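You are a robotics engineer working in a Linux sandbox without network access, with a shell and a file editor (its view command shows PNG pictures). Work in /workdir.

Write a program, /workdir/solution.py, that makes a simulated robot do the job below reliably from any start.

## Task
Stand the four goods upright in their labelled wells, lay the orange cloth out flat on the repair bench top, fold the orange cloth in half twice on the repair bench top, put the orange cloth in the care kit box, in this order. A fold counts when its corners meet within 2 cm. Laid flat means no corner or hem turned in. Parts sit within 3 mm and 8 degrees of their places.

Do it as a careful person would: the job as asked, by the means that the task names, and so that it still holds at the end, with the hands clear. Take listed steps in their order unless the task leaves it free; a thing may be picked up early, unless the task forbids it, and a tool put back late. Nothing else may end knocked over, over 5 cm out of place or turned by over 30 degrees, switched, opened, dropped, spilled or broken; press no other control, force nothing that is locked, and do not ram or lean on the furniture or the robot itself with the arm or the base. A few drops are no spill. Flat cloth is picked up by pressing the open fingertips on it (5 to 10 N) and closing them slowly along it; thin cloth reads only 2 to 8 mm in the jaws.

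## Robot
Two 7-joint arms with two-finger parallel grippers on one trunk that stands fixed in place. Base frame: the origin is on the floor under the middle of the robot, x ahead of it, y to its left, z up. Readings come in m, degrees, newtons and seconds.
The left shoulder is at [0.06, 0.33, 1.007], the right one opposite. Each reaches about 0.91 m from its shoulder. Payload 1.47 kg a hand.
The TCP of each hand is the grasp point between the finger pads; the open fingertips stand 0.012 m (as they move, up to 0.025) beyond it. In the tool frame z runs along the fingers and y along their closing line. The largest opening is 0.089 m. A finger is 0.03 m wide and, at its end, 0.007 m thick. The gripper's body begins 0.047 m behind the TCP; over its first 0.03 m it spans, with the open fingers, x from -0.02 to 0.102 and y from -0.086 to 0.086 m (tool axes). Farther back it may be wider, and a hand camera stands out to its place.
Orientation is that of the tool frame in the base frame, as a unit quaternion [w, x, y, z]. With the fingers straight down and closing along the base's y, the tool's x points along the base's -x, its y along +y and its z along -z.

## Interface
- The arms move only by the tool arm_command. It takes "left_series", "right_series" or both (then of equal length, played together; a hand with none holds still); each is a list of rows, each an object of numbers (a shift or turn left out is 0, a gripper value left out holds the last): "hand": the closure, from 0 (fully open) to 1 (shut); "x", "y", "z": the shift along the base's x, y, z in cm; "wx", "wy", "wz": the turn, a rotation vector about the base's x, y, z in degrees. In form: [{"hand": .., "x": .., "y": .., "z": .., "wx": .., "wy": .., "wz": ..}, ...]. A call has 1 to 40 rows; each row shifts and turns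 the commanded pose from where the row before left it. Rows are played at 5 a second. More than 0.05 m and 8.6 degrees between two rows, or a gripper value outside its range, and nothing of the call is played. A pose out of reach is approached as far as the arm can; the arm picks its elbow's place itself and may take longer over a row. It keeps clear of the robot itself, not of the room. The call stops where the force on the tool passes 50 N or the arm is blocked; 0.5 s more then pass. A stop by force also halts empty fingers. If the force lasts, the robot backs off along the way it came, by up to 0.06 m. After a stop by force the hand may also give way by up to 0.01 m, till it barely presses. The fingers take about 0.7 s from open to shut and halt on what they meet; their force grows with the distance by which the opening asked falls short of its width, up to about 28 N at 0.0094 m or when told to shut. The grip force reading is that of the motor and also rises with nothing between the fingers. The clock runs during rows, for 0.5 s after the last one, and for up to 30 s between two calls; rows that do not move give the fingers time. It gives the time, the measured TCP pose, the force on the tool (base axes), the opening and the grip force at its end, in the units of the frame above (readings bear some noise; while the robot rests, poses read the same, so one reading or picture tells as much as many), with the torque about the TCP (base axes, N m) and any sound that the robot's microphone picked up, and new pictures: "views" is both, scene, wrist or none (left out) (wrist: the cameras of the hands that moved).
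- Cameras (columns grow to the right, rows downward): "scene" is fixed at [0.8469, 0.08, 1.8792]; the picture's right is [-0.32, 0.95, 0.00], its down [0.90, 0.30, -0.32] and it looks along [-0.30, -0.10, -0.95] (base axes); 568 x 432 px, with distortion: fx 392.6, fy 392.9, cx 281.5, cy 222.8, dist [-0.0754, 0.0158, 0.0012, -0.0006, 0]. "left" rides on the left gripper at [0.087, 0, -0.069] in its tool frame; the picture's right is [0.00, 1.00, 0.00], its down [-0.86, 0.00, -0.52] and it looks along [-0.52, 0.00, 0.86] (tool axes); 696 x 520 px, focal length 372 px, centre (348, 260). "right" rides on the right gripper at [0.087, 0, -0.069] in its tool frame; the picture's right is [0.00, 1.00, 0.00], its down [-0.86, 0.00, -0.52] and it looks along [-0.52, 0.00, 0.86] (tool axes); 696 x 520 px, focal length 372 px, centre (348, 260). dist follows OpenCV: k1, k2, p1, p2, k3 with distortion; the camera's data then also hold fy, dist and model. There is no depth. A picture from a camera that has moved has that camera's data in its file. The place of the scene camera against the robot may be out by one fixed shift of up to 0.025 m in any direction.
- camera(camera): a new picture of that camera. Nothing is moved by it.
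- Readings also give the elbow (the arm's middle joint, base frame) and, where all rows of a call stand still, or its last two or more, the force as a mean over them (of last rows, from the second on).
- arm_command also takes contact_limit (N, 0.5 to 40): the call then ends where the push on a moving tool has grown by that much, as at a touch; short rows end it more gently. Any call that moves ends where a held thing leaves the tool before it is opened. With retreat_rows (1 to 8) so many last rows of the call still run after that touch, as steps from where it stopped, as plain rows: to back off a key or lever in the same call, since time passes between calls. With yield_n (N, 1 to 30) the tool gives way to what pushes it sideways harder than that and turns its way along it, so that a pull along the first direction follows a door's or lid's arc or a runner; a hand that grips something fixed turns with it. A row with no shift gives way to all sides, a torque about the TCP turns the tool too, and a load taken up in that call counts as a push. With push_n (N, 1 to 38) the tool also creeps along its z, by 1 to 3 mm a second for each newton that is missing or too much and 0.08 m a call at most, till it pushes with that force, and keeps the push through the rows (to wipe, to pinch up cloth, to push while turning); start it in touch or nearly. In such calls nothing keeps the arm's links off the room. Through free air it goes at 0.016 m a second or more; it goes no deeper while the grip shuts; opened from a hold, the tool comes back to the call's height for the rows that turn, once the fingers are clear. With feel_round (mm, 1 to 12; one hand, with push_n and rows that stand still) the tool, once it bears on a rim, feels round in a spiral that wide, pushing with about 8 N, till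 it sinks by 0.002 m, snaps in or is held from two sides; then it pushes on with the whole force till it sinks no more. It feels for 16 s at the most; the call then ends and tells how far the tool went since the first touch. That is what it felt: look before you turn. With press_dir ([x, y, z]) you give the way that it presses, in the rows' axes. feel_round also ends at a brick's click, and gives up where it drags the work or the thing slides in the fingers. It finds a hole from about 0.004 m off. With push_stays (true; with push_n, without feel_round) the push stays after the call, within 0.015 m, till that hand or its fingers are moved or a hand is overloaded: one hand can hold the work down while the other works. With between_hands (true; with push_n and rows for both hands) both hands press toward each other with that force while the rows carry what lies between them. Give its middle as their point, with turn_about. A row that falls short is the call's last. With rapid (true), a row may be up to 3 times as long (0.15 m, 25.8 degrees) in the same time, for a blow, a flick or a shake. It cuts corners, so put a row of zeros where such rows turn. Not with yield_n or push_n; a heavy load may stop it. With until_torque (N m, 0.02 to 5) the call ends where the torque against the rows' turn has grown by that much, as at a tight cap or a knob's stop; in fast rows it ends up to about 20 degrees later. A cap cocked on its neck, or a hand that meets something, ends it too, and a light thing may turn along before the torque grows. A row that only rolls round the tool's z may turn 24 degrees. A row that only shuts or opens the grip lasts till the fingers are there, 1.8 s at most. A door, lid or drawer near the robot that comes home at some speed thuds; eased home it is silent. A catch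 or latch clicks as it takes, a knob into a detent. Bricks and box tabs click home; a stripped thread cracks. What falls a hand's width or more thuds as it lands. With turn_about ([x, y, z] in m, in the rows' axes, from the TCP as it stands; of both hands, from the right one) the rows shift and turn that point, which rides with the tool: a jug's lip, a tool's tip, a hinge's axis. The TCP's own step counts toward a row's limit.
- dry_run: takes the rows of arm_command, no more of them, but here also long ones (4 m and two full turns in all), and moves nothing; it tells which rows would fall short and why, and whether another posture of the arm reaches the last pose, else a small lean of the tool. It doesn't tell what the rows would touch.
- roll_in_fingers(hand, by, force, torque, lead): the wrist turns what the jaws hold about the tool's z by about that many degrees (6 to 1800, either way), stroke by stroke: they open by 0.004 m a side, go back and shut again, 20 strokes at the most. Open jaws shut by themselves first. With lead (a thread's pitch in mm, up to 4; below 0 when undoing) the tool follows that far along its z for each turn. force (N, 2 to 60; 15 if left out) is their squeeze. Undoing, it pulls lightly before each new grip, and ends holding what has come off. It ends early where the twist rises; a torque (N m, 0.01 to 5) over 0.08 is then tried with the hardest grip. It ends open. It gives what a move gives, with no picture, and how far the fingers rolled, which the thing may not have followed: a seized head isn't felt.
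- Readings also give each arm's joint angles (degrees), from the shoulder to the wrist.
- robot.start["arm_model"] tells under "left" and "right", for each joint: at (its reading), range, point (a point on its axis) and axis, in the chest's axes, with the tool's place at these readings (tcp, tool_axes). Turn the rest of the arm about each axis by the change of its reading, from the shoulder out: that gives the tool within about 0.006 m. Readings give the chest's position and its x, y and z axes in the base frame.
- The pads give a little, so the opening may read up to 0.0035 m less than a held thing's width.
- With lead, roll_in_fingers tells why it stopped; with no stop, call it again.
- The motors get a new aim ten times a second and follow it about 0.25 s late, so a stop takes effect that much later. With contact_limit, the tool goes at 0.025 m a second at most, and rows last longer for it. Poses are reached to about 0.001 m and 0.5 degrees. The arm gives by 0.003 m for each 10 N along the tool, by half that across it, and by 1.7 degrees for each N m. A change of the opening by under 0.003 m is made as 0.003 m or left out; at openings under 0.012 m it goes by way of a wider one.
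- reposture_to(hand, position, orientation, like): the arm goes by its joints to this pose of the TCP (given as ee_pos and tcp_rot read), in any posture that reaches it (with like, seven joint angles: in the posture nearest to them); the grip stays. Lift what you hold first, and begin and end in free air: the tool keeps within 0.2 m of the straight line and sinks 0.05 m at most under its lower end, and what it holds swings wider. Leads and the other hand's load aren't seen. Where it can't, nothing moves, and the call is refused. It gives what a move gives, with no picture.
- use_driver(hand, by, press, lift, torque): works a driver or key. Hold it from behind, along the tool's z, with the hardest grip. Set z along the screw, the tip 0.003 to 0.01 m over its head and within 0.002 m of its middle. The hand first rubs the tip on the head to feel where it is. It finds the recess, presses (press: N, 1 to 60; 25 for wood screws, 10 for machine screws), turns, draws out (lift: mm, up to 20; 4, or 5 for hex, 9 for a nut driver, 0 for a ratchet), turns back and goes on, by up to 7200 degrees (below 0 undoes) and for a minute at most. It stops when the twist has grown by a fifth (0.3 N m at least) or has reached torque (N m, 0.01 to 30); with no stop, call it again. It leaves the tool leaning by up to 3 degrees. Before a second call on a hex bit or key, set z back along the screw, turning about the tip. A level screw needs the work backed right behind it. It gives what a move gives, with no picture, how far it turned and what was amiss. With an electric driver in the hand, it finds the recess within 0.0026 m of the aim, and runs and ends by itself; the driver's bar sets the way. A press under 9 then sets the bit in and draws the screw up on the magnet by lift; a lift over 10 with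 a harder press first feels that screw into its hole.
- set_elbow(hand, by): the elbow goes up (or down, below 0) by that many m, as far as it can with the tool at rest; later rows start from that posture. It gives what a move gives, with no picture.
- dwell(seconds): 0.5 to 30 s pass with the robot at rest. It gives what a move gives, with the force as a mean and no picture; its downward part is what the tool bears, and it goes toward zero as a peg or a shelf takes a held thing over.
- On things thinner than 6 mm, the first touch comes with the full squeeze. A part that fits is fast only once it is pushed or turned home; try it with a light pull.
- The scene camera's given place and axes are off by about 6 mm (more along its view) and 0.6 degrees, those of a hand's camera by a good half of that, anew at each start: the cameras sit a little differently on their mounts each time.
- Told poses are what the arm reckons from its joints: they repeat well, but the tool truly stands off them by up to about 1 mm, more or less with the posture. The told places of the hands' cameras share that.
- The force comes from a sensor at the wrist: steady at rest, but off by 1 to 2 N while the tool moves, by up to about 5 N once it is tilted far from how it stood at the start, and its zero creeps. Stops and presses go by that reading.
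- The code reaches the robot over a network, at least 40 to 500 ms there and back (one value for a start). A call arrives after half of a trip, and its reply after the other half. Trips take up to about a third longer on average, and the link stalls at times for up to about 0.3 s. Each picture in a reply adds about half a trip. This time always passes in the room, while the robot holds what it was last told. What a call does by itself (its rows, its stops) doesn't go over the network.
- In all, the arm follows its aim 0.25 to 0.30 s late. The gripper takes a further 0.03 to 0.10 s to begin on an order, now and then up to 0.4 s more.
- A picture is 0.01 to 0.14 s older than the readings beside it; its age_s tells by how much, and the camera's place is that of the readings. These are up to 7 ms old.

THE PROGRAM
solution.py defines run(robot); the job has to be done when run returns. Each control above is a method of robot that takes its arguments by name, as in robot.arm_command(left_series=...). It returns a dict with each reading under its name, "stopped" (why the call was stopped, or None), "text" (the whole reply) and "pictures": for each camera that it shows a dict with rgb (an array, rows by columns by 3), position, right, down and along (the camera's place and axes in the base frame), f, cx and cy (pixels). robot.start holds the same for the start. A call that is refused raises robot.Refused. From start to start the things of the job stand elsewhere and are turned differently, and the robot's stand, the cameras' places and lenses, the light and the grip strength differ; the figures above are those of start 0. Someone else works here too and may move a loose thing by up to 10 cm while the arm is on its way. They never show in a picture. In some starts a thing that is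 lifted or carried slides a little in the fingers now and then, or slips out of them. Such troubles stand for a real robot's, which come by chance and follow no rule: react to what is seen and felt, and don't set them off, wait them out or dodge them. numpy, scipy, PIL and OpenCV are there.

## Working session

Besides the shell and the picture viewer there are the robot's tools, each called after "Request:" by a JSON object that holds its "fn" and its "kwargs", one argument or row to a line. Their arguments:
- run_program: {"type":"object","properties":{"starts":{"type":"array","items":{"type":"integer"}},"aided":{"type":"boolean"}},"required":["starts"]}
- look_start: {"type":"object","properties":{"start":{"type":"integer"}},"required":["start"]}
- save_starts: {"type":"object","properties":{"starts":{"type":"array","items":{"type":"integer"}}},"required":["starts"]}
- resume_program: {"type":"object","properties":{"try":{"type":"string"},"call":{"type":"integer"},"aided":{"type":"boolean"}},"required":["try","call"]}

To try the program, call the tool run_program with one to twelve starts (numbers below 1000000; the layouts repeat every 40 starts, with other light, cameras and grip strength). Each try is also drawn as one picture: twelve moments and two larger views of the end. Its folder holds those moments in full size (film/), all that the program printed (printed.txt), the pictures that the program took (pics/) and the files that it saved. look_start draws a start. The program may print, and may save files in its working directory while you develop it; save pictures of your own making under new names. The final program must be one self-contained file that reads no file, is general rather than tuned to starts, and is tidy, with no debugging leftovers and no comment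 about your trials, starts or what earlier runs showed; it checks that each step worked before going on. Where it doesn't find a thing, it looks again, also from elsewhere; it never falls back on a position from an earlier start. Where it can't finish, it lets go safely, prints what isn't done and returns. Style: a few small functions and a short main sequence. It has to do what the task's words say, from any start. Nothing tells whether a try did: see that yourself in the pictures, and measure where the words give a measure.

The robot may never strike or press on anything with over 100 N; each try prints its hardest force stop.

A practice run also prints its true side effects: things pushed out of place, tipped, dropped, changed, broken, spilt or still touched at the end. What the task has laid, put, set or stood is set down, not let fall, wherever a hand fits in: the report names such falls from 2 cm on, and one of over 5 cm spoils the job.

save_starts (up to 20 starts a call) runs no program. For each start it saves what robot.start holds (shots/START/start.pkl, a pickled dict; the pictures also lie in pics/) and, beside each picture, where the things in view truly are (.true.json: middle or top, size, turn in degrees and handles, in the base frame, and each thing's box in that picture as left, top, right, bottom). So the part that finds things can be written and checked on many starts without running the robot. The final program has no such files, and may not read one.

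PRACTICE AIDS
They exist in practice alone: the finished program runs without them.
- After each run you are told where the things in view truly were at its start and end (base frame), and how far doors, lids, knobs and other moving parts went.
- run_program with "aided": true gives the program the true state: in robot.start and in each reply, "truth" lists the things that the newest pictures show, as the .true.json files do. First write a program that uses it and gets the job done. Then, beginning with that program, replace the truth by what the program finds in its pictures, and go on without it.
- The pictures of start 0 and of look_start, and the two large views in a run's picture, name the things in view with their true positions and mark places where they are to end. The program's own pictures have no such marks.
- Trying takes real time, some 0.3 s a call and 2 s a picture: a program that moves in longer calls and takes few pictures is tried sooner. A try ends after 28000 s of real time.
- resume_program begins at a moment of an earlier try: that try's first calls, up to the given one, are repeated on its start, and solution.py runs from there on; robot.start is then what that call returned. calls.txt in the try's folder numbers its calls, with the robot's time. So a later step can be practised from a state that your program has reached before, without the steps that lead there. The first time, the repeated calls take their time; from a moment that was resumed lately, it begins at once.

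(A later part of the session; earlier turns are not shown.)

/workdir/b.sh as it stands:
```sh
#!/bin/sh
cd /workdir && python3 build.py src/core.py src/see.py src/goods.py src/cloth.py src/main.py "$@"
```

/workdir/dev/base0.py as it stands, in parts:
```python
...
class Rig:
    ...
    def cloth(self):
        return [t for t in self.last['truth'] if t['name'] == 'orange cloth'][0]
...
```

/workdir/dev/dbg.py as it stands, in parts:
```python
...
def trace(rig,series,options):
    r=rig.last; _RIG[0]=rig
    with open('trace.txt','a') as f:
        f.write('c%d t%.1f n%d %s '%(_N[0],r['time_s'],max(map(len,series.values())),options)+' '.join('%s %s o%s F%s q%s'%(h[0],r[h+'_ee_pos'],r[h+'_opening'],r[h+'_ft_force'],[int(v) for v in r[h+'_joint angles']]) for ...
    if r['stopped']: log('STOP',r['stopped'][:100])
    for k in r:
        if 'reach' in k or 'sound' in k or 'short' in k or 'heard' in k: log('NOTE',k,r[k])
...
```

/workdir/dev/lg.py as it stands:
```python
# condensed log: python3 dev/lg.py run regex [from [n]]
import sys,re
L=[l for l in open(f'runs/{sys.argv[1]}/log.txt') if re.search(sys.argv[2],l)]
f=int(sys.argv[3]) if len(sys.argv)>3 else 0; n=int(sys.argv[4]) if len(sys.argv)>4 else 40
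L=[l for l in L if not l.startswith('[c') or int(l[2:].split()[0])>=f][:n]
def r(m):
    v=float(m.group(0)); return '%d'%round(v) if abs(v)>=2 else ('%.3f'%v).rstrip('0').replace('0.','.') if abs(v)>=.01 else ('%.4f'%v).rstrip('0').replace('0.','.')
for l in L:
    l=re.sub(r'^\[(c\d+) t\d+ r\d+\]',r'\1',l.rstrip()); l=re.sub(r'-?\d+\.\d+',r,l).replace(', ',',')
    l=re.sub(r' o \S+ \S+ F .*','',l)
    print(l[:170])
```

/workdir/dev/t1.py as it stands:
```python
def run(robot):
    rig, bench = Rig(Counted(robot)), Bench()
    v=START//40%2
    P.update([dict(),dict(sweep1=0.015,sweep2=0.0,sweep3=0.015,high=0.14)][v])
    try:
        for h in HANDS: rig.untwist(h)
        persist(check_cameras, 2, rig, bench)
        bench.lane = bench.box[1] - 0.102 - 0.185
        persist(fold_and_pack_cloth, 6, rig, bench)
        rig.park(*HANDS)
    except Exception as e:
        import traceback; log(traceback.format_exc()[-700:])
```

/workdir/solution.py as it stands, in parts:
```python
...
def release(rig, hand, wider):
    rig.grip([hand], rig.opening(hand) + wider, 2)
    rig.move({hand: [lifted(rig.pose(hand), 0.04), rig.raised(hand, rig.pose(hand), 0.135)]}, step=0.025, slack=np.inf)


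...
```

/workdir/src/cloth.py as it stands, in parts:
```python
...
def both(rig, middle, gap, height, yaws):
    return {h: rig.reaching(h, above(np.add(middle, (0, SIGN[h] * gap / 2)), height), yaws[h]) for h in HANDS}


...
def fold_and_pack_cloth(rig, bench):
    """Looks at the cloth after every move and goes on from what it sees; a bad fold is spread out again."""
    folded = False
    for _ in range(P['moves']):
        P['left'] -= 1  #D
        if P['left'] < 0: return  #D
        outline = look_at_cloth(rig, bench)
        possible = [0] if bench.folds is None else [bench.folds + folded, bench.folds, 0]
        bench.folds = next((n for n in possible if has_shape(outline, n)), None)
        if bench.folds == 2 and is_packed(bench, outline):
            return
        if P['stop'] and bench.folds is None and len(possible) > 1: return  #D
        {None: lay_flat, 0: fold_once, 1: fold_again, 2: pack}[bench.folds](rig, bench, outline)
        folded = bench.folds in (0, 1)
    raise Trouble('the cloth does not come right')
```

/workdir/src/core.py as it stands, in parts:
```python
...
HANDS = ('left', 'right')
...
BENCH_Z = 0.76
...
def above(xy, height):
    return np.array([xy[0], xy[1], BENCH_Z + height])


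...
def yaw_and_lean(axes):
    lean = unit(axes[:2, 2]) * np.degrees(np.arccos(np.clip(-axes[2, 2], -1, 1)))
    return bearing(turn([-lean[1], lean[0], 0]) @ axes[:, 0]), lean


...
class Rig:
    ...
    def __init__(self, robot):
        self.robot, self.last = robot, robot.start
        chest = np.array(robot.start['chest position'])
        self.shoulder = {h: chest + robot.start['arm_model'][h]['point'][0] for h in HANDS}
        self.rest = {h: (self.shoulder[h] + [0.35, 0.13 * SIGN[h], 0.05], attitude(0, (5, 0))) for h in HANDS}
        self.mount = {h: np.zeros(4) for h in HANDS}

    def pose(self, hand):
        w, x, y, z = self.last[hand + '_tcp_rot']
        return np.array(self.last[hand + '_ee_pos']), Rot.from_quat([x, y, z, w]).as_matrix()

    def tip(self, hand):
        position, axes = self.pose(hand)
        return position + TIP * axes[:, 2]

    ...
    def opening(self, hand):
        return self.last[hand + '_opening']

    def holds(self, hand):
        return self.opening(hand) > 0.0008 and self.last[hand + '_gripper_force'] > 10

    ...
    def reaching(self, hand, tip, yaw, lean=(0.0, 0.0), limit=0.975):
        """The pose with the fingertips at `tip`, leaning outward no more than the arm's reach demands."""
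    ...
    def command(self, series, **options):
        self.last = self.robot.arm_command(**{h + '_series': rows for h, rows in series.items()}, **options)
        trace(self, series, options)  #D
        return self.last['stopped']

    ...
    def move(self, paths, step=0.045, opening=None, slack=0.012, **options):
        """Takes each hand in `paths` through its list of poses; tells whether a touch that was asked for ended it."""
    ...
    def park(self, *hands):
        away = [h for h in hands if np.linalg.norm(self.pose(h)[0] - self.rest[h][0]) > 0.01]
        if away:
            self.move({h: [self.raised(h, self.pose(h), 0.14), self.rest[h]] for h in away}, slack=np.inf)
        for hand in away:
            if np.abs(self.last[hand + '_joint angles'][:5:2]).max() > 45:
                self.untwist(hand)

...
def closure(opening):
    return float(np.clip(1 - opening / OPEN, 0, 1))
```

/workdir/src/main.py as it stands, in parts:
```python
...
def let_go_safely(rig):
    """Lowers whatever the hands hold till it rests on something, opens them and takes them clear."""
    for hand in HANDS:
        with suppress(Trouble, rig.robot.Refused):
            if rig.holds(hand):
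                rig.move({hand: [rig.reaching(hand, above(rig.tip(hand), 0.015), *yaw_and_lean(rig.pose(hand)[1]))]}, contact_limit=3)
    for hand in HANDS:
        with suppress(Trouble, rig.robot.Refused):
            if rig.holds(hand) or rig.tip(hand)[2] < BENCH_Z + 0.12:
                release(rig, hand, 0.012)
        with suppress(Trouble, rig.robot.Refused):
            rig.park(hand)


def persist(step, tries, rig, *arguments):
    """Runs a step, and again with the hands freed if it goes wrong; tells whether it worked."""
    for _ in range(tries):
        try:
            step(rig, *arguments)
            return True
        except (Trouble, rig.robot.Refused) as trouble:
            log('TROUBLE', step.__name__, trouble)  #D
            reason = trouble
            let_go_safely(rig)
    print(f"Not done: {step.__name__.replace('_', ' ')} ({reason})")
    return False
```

Request:
{"fn": "run_program", "kwargs": {
  "starts": [24,27,30,32,64,67,70,72],
  "aided": true
}}

```text
start 24: the program ran to its end; ended at 202 s after 86 calls; force stops 0; side effects: ck cloth on the floor; picture: runs/017_start24/film.png
truly, at the start (base frame, m): screen spray middle [0.501, -0.44, 0.808], turned 171.0 degrees; green tube of cotton buds middle [0.708, -0.299, 0.801], turned -116.0 degrees; red dust brush middle [0.583, -0.383, 0.815], turned -91.0 degrees; yellow felt squeegee middle [0.582, -0.451, 0.802], turned -91.0 degrees; orange cloth middle [0.596, -0.066, 0.782], its own corners [[0.554, -0.089, 0.761], [0.62, -0.149, 0.761], [0.562, -0.089, 0.782], [0.613, 0.066, 0.761]], 20% lying open; repair bench top top [0.825, 0.21, 0.76], turned -90.0 degrees; care kit box top [0.615, 0.23, 0.764], turned -90.0 degrees; goods stand middle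 [0.583, -0.365, 0.771], turned -91.0 degrees
truly, at the end (base frame, m): screen spray middle [0.501, -0.44, 0.808], turned 171.0 degrees; green tube of cotton buds middle [0.708, -0.299, 0.801], turned -116.0 degrees; red dust brush middle [0.583, -0.383, 0.815], turned -91.0 degrees; yellow felt squeegee middle [0.582, -0.451, 0.802], turned -91.0 degrees; orange cloth middle [0.354, -0.409, 0.008], its own corners [[0.398, -0.454, 0.028], [0.244, -0.506, 0.001], [0.192, -0.42, 0.013], [0.475, -0.447, 0.015]], 41% lying open; repair bench top top [0.825, 0.21, 0.76], turned -90.0 degrees; care kit box top [0.615, 0.23, 0.764], turned -90.0 degrees; goods stand middle [0.583, -0.365, 0.771], turned -91.0 degrees
Not done: fold and pack cloth (the cloth is not in view)

start 27: the program ran to its end; ended at 169 s after 65 calls; force stops 1, the hardest at 50 N; side effects: ck cloth on the floor; picture: runs/017_start27/film.png
truly, at the start (base frame, m): screen spray middle [0.723, -0.297, 0.808], turned 1.0 degrees; green tube of cotton buds middle [0.76, -0.417, 0.801], turned 76.0 degrees; red dust brush middle [0.564, -0.344, 0.815], turned -92.0 degrees; yellow felt squeegee middle [0.561, -0.412, 0.802], turned -92.0 degrees; orange cloth middle [0.586, 0.008, 0.787], its own corners [[0.541, -0.011, 0.761], [0.627, -0.05, 0.761], [0.585, -0.044, 0.838], [0.583, 0.127, 0.761]], 20% lying open; repair bench top top [0.825, 0.26, 0.76], turned -90.0 degrees; care kit box top [0.615, 0.28, 0.764], turned -90.0 degrees; bagged phone case middle [0.587, -0.823, 0.903], turned 160.0 degrees; bagged phone case middle [0.625, -0.823, 0.903], turned 160.0 degrees; care kit box middle [0.65, 0.28, 0.773], turned -90.0 degrees; bagged phone case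 middle [0.663, -0.823, 0.903], turned 160.0 degrees; bagged phone case middle [0.701, -0.823, 0.903], turned 160.0 degrees
truly, at the end (base frame, m): screen spray middle [0.723, -0.297, 0.808], turned 1.0 degrees; green tube of cotton buds middle [0.76, -0.417, 0.801], turned 76.0 degrees; red dust brush middle [0.564, -0.344, 0.815], turned -92.0 degrees; yellow felt squeegee middle [0.561, -0.412, 0.802], turned -92.0 degrees; orange cloth middle [0.396, 0.438, 0.012], its own corners [[0.475, 0.508, 0.001], [0.51, 0.347, 0.001], [0.391, 0.559, 0.003], [0.384, 0.54, 0.002]], 36% lying open; repair bench top top [0.825, 0.26, 0.76], turned -90.0 degrees; care kit box top [0.615, 0.28, 0.764], turned -90.0 degrees; goods stand middle [0.564, -0.326, 0.771], turned -92.0 degrees; bagged phone case middle [0.587, -0.823, 0.903], turned 160.0 degrees; care kit box middle [0.65, 0.28, 0.773], turned -90.0 degrees
Not done: fold and pack cloth (the cloth is not in view)

start 30: the program ran to its end; ended at 163 s after 67 calls; force stops 0; side effects: ck spray on the floor; ck cloth on the floor; picture: runs/017_start30/film.png
truly, at the start (base frame, m): screen spray middle [0.488, -0.336, 0.808], turned 72.0 degrees; green tube of cotton buds middle [0.724, -0.275, 0.801], turned 149.0 degrees; red dust brush middle [0.571, -0.335, 0.815], turned -88.0 degrees; yellow felt squeegee middle [0.574, -0.403, 0.802], turned -88.0 degrees; orange cloth middle [0.619, 0.033, 0.78], its own corners [[0.584, 0.0, 0.761], [0.682, -0.07, 0.761], [0.623, -0.052, 0.782], [0.604, 0.17, 0.761]], 27% lying open; repair bench top top [0.825, 0.26, 0.76], turned -90.0 degrees; care kit box top [0.615, 0.28, 0.764], turned -90.0 degrees; bagged phone case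 middle [0.587, -0.823, 0.903], turned 160.0 degrees; care kit box middle [0.65, 0.28, 0.773], turned -90.0 degrees; bagged phone case middle [0.625, -0.823, 0.903], turned 160.0 degrees; bagged phone case middle [0.663, -0.823, 0.903], turned 160.0 degrees
truly, at the end (base frame, m): screen spray middle [0.45, -0.873, 0.014], turned 89.0 degrees; green tube of cotton buds middle [0.724, -0.275, 0.801], turned 149.0 degrees; red dust brush middle [0.571, -0.335, 0.815], turned -88.0 degrees; yellow felt squeegee middle [0.574, -0.403, 0.802], turned -88.0 degrees; orange cloth middle [0.293, -0.498, 0.008], its own corners [[0.174, -0.369, 0.001], [0.159, -0.59, 0.005], [0.392, -0.59, 0.001], [0.445, -0.404, 0.001]], 59% lying open; repair bench top top [0.825, 0.26, 0.76], turned -90.0 degrees; care kit box top [0.615, 0.28, 0.764], turned -90.0 degrees; goods stand middle [0.57, -0.317, 0.771], turned -88.0 degrees; bagged phone case middle [0.587, -0.823, 0.903], turned 160.0 degrees; care kit box middle [0.65, 0.28, 0.773], turned -90.0 degrees
truly, parts that move: heating plate knob turns from 0 (shut) to 120 (open) degrees: 0 at the start, 0 to 0 on the way, 0 at the end; tweezers leg turns from 0 (shut) to 5 (open) degrees: -0 at the start, -0 to -0 on the way, -0 at the end
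Not done: fold and pack cloth (the cloth is not in view)

start 32: the program ran to its end; ended at 162 s after 60 calls; force stops 0; side effects: ck cloth on the floor; picture: runs/017_start32/film.png
truly, at the start (base frame, m): screen spray middle [0.717, -0.342, 0.774], turned -110.0 degrees; green tube of cotton buds middle [0.508, -0.199, 0.801], turned 145.0 degrees; red dust brush middle [0.64, -0.272, 0.815], turned -111.0 degrees; yellow felt squeegee middle [0.616, -0.335, 0.802], turned -111.0 degrees; orange cloth middle [0.58, 0.031, 0.778], its own corners [[0.531, 0.028, 0.761], [0.569, -0.066, 0.761], [0.527, 0.019, 0.762], [0.613, 0.17, 0.761]], 24% lying open; repair bench top top [0.825, 0.31, 0.76], turned -90.0 degrees; care kit box top [0.615, 0.33, 0.764], turned -90.0 degrees; bagged phone case middle [0.587, -0.773, 0.903], turned 160.0 degrees; bagged phone case middle [0.625, -0.773, 0.903], turned 160.0 degrees; bagged phone case middle [0.663, -0.773, 0.903], turned 160.0 degrees; bagged phone case middle [0.701, -0.773, 0.903], turned 160.0 degrees; bagged phone case middle [0.755, -0.773, 0.901], turned 160.0 degrees; bagged phone case middle [0.809, -0.773, 0.901], turned 160.0 degrees; care kit box middle [0.65, 0.33, 0.773], turned -90.0 degrees; bagged phone case middle [0.861, -0.773, 0.903], turned 160.0 degrees
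truly, at the end (base frame, m): screen spray middle [0.717, -0.342, 0.774], turned -110.0 degrees; green tube of cotton buds middle [0.508, -0.199, 0.801], turned 145.0 degrees; red dust brush middle [0.64, -0.272, 0.815], turned -111.0 degrees; yellow felt squeegee middle [0.616, -0.335, 0.802], turned -111.0 degrees; orange cloth middle [0.44, 0.452, 0.009], its own corners [[0.423, 0.592, 0.001], [0.567, 0.532, 0.005], [0.347, 0.451, 0.001], [0.362, 0.338, 0.029]], 36% lying open; repair bench top top [0.825, 0.31, 0.76], turned -90.0 degrees; care kit box top [0.615, 0.33, 0.764], turned -90.0 degrees; care kit box middle [0.65, 0.33, 0.773], turned -90.0 degrees; goods stand middle [0.646, -0.255, 0.771], turned -111.0 degrees
Not done: fold and pack cloth (the cloth is not in view)

start 64: the program ran to its end; ended at 149 s after 65 calls; force stops 0; side effects: ck cloth on the floor; picture: runs/017_start64/film.png
truly, at the start (base frame, m): screen spray middle [0.501, -0.44, 0.808], turned 171.0 degrees; green tube of cotton buds middle [0.708, -0.299, 0.801], turned -116.0 degrees; red dust brush middle [0.583, -0.383, 0.815], turned -91.0 degrees; yellow felt squeegee middle [0.582, -0.451, 0.802], turned -91.0 degrees; orange cloth middle [0.596, -0.066, 0.782], its own corners [[0.554, -0.089, 0.761], [0.62, -0.149, 0.761], [0.562, -0.089, 0.782], [0.613, 0.066, 0.761]], 20% lying open; repair bench top top [0.825, 0.21, 0.76], turned -90.0 degrees; care kit box top [0.615, 0.23, 0.764], turned -90.0 degrees; care kit box middle [0.65, 0.23, 0.773], turned -90.0 degrees; bagged phone case middle [0.587, -0.873, 0.903], turned 160.0 degrees; bagged phone case middle [0.625, -0.873, 0.903], turned 160.0 degrees; bagged phone case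 middle [0.663, -0.873, 0.903], turned 160.0 degrees
truly, at the end (base frame, m): screen spray middle [0.501, -0.44, 0.808], turned 171.0 degrees; green tube of cotton buds middle [0.708, -0.299, 0.801], turned -116.0 degrees; red dust brush middle [0.583, -0.383, 0.815], turned -91.0 degrees; yellow felt squeegee middle [0.582, -0.451, 0.802], turned -91.0 degrees; orange cloth middle [0.419, 0.361, 0.007], its own corners [[0.319, 0.37, 0.001], [0.234, 0.377, 0.008], [0.433, 0.357, 0.006], [0.537, 0.384, 0.007]], 51% lying open; repair bench top top [0.825, 0.21, 0.76], turned -90.0 degrees; care kit box top [0.615, 0.23, 0.764], turned -90.0 degrees; goods stand middle [0.583, -0.365, 0.771], turned -91.0 degrees
truly, parts that move: heating plate knob turns from 0 (shut) to 120 (open) degrees: 0 at the start, 0 to 0 on the way, 0 at the end
Not done: fold and pack cloth (the cloth is not in view)

start 67: the program ran to its end; ended at 151 s after 65 calls; force stops 1, the hardest at 50 N; side effects: ck cloth on the floor; picture: runs/017_start67/film.png
truly, at the start (base frame, m): screen spray middle [0.723, -0.297, 0.808], turned 1.0 degrees; green tube of cotton buds middle [0.76, -0.417, 0.801], turned 76.0 degrees; red dust brush middle [0.564, -0.344, 0.815], turned -92.0 degrees; yellow felt squeegee middle [0.561, -0.412, 0.802], turned -92.0 degrees; orange cloth middle [0.586, 0.008, 0.787], its own corners [[0.541, -0.011, 0.761], [0.627, -0.05, 0.761], [0.585, -0.044, 0.838], [0.583, 0.127, 0.761]], 20% lying open; repair bench top top [0.825, 0.26, 0.76], turned -90.0 degrees; care kit box top [0.615, 0.28, 0.764], turned -90.0 degrees; care kit box middle [0.65, 0.28, 0.773], turned -90.0 degrees; goods stand middle [0.564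, -0.326, 0.771], turned -92.0 degrees
truly, at the end (base frame, m): screen spray middle [0.723, -0.297, 0.808], turned 1.0 degrees; green tube of cotton buds middle [0.76, -0.417, 0.801], turned 76.0 degrees; red dust brush middle [0.564, -0.344, 0.815], turned -92.0 degrees; yellow felt squeegee middle [0.561, -0.412, 0.802], turned -92.0 degrees; orange cloth middle [0.405, 0.464, 0.011], its own corners [[0.278, 0.412, 0.001], [0.52, 0.334, 0.026], [0.502, 0.555, 0.009], [0.337, 0.609, 0.001]], 50% lying open; repair bench top top [0.825, 0.26, 0.76], turned -90.0 degrees; care kit box top [0.615, 0.28, 0.764], turned -90.0 degrees; goods stand middle [0.564, -0.326, 0.771], turned -92.0 degrees; bagged phone case middle [0.587, -0.823, 0.903], turned 160.0 degrees; care kit box middle [0.65, 0.28, 0.773], turned -90.0 degrees
truly, parts that move: heating plate knob turns from 0 (shut) to 120 (open) degrees: 0 at the start, 0 to 0 on the way, 0 at the end
Not done: fold and pack cloth (the cloth is not in view)

start 70: the program ran to its end; ended at 179 s after 72 calls; force stops 1, the hardest at 50 N; side effects: ck spray on the floor; ck cloth on the floor; picture: runs/017_start70/film.png
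truly, at the start (base frame, m): screen spray middle [0.488, -0.336, 0.808], turned 72.0 degrees; green tube of cotton buds middle [0.724, -0.275, 0.801], turned 149.0 degrees; red dust brush middle [0.571, -0.335, 0.815], turned -88.0 degrees; yellow felt squeegee middle [0.574, -0.403, 0.802], turned -88.0 degrees; orange cloth middle [0.619, 0.033, 0.78], its own corners [[0.584, 0.0, 0.761], [0.682, -0.07, 0.761], [0.623, -0.052, 0.782], [0.604, 0.17, 0.761]], 27% lying open; repair bench top top [0.825, 0.26, 0.76], turned -90.0 degrees; care kit box top [0.615, 0.28, 0.764], turned -90.0 degrees; goods stand middle [0.57, -0.317, 0.771], turned -88.0 degrees; care kit box middle [0.65, 0.28, 0.773], turned -90.0 degrees
truly, at the end (base frame, m): screen spray middle [0.26, -0.504, 0.014], turned 125.0 degrees; green tube of cotton buds middle [0.724, -0.275, 0.801], turned 149.0 degrees; red dust brush middle [0.571, -0.335, 0.815], turned -88.0 degrees; yellow felt squeegee middle [0.574, -0.403, 0.802], turned -88.0 degrees; orange cloth middle [0.461, -0.28, 0.01], its own corners [[0.519, -0.149, 0.005], [0.55, -0.367, 0.001], [0.291, -0.388, 0.001], [0.496, -0.212, 0.003]], 43% lying open; repair bench top top [0.825, 0.26, 0.76], turned -90.0 degrees; care kit box top [0.615, 0.28, 0.764], turned -90.0 degrees; goods stand middle [0.57, -0.317, 0.771], turned -88.0 degrees; care kit box middle [0.65, 0.28, 0.773], turned -90.0 degrees
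truly, parts that move: heating plate knob turns from 0 (shut) to 120 (open) degrees: 0 at the start, 0 to 0 on the way, 0 at the end; tweezers leg turns from 0 (shut) to 5 (open) degrees: -0 at the start, -0 to -0 on the way, -0 at the end; holder clamp knob turns from 0 (shut) to 5400 (open) degrees: 0 at the start, 0 to 0 on the way, 0 at the end
Not done: fold and pack cloth (the cloth is not in view)

start 72: the program ran to its end; ended at 271 s after 96 calls; force stops 2, the hardest at 50 N; side effects: ck cloth on the floor; picture: runs/017_start72/film.png
truly, at the start (base frame, m): screen spray middle [0.717, -0.342, 0.774], turned -110.0 degrees; green tube of cotton buds middle [0.508, -0.199, 0.801], turned 145.0 degrees; red dust brush middle [0.64, -0.272, 0.815], turned -111.0 degrees; yellow felt squeegee middle [0.616, -0.335, 0.802], turned -111.0 degrees; orange cloth middle [0.58, 0.031, 0.778], its own corners [[0.531, 0.028, 0.761], [0.569, -0.066, 0.761], [0.527, 0.019, 0.762], [0.613, 0.17, 0.761]], 24% lying open; repair bench top top [0.825, 0.31, 0.76], turned -90.0 degrees; care kit box top [0.615, 0.33, 0.764], turned -90.0 degrees; bagged phone case middle [0.587, -0.773, 0.903], turned 160.0 degrees; bagged phone case middle [0.625, -0.773, 0.903], turned 160.0 degrees; bagged phone case middle [0.663, -0.773, 0.903], turned 160.0 degrees; bagged phone case middle [0.701, -0.773, 0.903], turned 160.0 degrees; bagged phone case middle [0.755, -0.773, 0.901], turned 160.0 degrees; bagged phone case middle [0.809, -0.773, 0.901], turned 160.0 degrees
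truly, at the end (base frame, m): screen spray middle [0.717, -0.342, 0.774], turned -110.0 degrees; green tube of cotton buds middle [0.508, -0.199, 0.801], turned 145.0 degrees; red dust brush middle [0.64, -0.272, 0.815], turned -111.0 degrees; yellow felt squeegee middle [0.616, -0.335, 0.802], turned -111.0 degrees; orange cloth middle [0.373, -0.446, 0.01], its own corners [[0.496, -0.558, 0.001], [0.29, -0.556, 0.001], [0.219, -0.346, 0.015], [0.416, -0.341, 0.001]], 50% lying open; repair bench top top [0.825, 0.31, 0.76], turned -90.0 degrees; care kit box top [0.571, 0.314, 0.764], turned -67.0 degrees; care kit box middle [0.604, 0.328, 0.773], turned -67.0 degrees; bagged phone case middle [0.587, -0.773, 0.903], turned 160.0 degrees; bagged phone case middle [0.625, -0.773, 0.903], turned 160.0 degrees; goods stand middle [0.646, -0.255, 0.771], turned -111.0 degrees; bagged phone case middle [0.663, -0.773, 0.903], turned 160.0 degrees
truly, parts that move: heating plate knob turns from 0 (shut) to 120 (open) degrees: 0 at the start, 0 to 0 on the way, 0 at the end
Not done: fold and pack cloth (the cloth is not in view)
```

```bash
cd /workdir && for s in 32 27; do python3 dev/lg.py 017_start$s '.' 10 22; done; grep -E '^c(1[3-9]|2[0-9])' runs/017_start32/trace.txt | sed -E 's/ q\[[^]]*\]//g; s/0\././g; s/, /,/g' | cut -c1-230
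```

```text
c12 cloth true 531,28,1 569,-66,1 527,19,2 613,170,1 open .24 top .812
c12 shape 0 .229 [-57,-193,-77,-254,-195,-165]
c15 pinch left [.625,.17] 132 . z .0022 o .0039 5
c15 pinch right [.584,-.068] 7 . z .0037 o .0044 7
c17 TROUBLE fold_and_pack_cloth the cloth slipped out
c18 STOP stopped in row 11 (right hand): the held thing left the tool; the commanded pose is now the measured
c26 TROUBLE fold_and_pack_cloth the cloth is not in view
c34 TROUBLE fold_and_pack_cloth the cloth is not in view
c42 TROUBLE fold_and_pack_cloth the cloth is not in view
c49 untwist left [-7,-25,-12,127,-3,73,-17]
c51 TROUBLE fold_and_pack_cloth the cloth is not in view
c59 TROUBLE fold_and_pack_cloth the cloth is not in view
c12 cloth true 541,-11,1 627,-50,1 585,-44,78 583,127,1 open .2 top .84
c12 shape 0 .199 [-155,-224,-113,-185,-239,-230]
c15 pinch left [.628,.109] 151 . z .0014 o .0024 6
c15 pinch right [.648,-.0098] -48 . z .003 o .0028 5
c17 TROUBLE fold_and_pack_cloth the cloth slipped out
c18 STOP stopped in row 7 (right hand): the force on the tool passed its limit at 50 N (the readings are from
c28 TROUBLE fold_and_pack_cloth the cloth is not in view
c37 TROUBLE fold_and_pack_cloth the cloth is not in view
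c46 TROUBLE fold_and_pack_cloth the cloth is not in view
c55 TROUBLE fold_and_pack_cloth the cloth is not in view
c64 TROUBLE fold_and_pack_cloth the cloth is not in view
c13 t41.8 n23 {} l [.6113,.1577,.82] o.06 F[.0,-.4,-.3] r [.5815,-.0478,.8187] o.06 F[.0,-.2,-.1] [[.531,.027,.761],[.571,-.066,.761],[.526,.02,.761],[.613,.17,.761]]
c14 t44.3 n2 {'contact_limit': 8} l [.6104,.157,.7841] o.06 F[.2,-.1,1.1] r [.5822,-.0476,.7859] o.0605 F[-.3,.2,1.7] [[.528,.021,.768],[.579,-.067,.761],[.509,.016,.761],[.612,.167,.761]]
c15 t46.9 n8 {'push_n': 6} l [.6114,.1551,.7872] o.0039 F[.7,-1.3,4.7] r [.5831,-.0457,.7887] o.0044 F[-.1,1.4,6.8] [[.528,.011,.764],[.584,-.069,.761],[.509,.033,.761],[.606,.16,.762]]
c16 t52.4 n22 {} l [.676,.1355,1.0897] o.0037 F[.3,-.3,-.4] r [.6741,-.0525,1.0895] o.0037 F[.2,.3,-.2] [[.723,-.075,.935],[.724,-.051,1.053],[.708,.039,.938],[.679,.126,1.054]]
c17 t54.0 n2 {} l [.677,.1345,1.0952] o.0037 F[.3,-.3,-.1] r [.6748,-.0512,1.0939] o.0037 F[.0,-.3,.1] [[.72,-.077,.938],[.724,-.05,1.057],[.707,.039,.942],[.679,.125,1.06]]
c18 t57.1 n12 {} l [.4354,.4277,1.0604] o.0023 F[.2,-.2,-.2] [[.409,.409,.769],[.329,.517,.705],[.463,.379,.867],[.438,.426,1.022]]
c19 t62.4 n21 {} r [.4102,-.4595,1.0559] o.0 F[.1,-.2,-.1] [[.394,.398,.769],[.355,.441,.69],[.468,.428,.869],[.437,.426,1.022]]
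c20 t65.9 n12 {} l [.5988,.0425,1.1428] o.0888 F[.0,-.3,.0] [[.423,.592,.001],[.567,.532,.005],[.347,.451,.001],[.362,.338,.029]]
c22 t69.5 n9 {} l [.5979,.3301,1.1418] o.0888 F[.5,-.6,.0] [[.423,.592,.001],[.567,.532,.005],[.347,.451,.001],[.362,.338,.029]]
c24 t72.9 n8 {} l [.4102,.4592,1.0567] o.0888 F[.4,-.4,.0] [[.423,.592,.001],[.567,.532,.005],[.347,.451,.001],[.362,.338,.029]]
c25 t76.8 n10 {} r [.599,-.2089,1.1423] o.0888 F[-.2,-.1,.0] [[.423,.592,.001],[.567,.532,.005],[.347,.451,.001],[.362,.338,.029]]
c27 t81.3 n10 {} r [.4103,-.4592,1.0564] o.0888 F[-.2,-.5,-.1] [[.423,.592,.001],[.567,.532,.005],[.347,.451,.001],[.362,.338,.029]]
c28 t85.7 n13 {} l [.5972,.043,1.1417] o.0888 F[.6,-.2,-.2] [[.423,.592,.001],[.567,.532,.005],[.347,.451,.001],[.362,.338,.029]]
```

View /workdir/runs/017_start32/film.png

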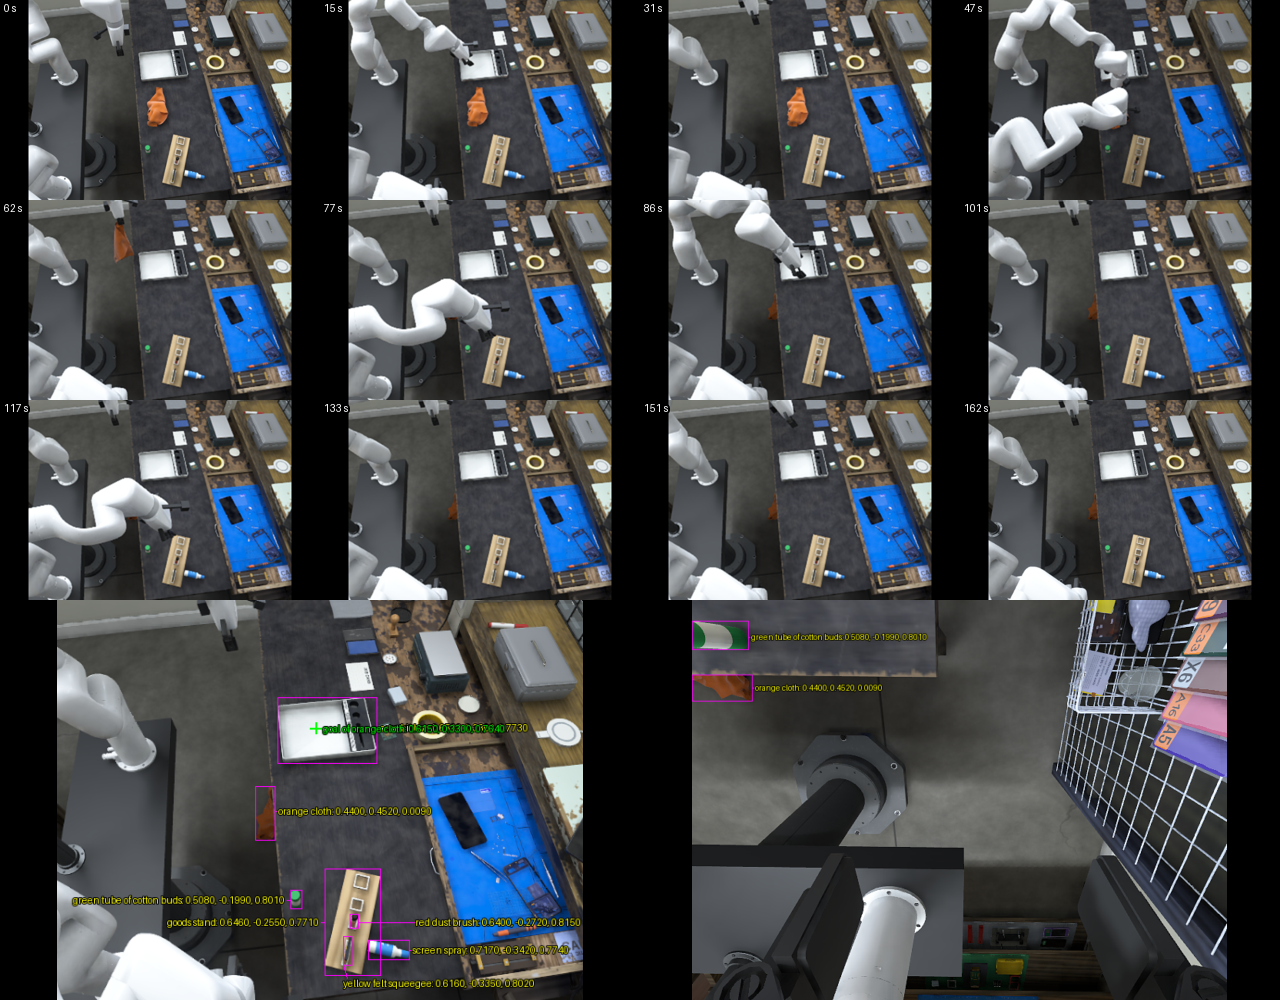

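```bash
cd /workdir && python3 - <<'E'
s=open('src/core.py').read()
s=s.replace("return self.opening(hand) > 0.0008 and self.last[hand + '_gripper_force'] > 10","return self.closure[hand] == 1 and self.opening(hand) > 0.0008")
s=s.replace("        self.mount = {h: np.zeros(4) for h in HANDS}\n","        self.mount = {h: np.zeros(4) for h in HANDS}\n        self.closure = dict.fromkeys(HANDS, 0)\n")
s=s.replace("""        trace(self, series, options)  #D
""","""        self.closure.update({h: row['hand'] for h, rows in series.items() for row in rows if 'hand' in row})
        trace(self, series, options)  #D
""")
open('src/core.py','w').write(s)
s=open('src/cloth.py').read()
s=s.replace("""    folded = False
    for _ in""","""    rig.rest = both(rig, (0.6, bench.lane), 0.66, 0.3, dict.fromkeys(HANDS, 0))
    folded = False
    for _ in""")
open('src/cloth.py','w').write(s)
s=open('src/main.py').read()
a=s.index("    for hand in HANDS:"); b=s.index("def persist")
s=s[:a]+'''    holding = [h for h in HANDS if rig.holds(h)]
    with suppress(Trouble, rig.robot.Refused):
        if holding:
            rig.move({h: [rig.reaching(h, above(rig.tip(h), 0.02), *yaw_and_lean(rig.pose(h)[1]))] for h in holding}, contact_limit=3)
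    for hand in HANDS:
        with suppress(Trouble, rig.robot.Refused):
            if rig.closure[hand] == 1 or rig.tip(hand)[2] < BENCH_Z + 0.12:
                release(rig, hand, 0.014 if rig.opening(hand) > 0.006 else 0.05)
    with suppress(Trouble, rig.robot.Refused):
        rig.park(*HANDS)


'''+s[b:]
open('src/main.py','w').write(s)
E
./b.sh dev/t1.py
```

```text
(no output)
```

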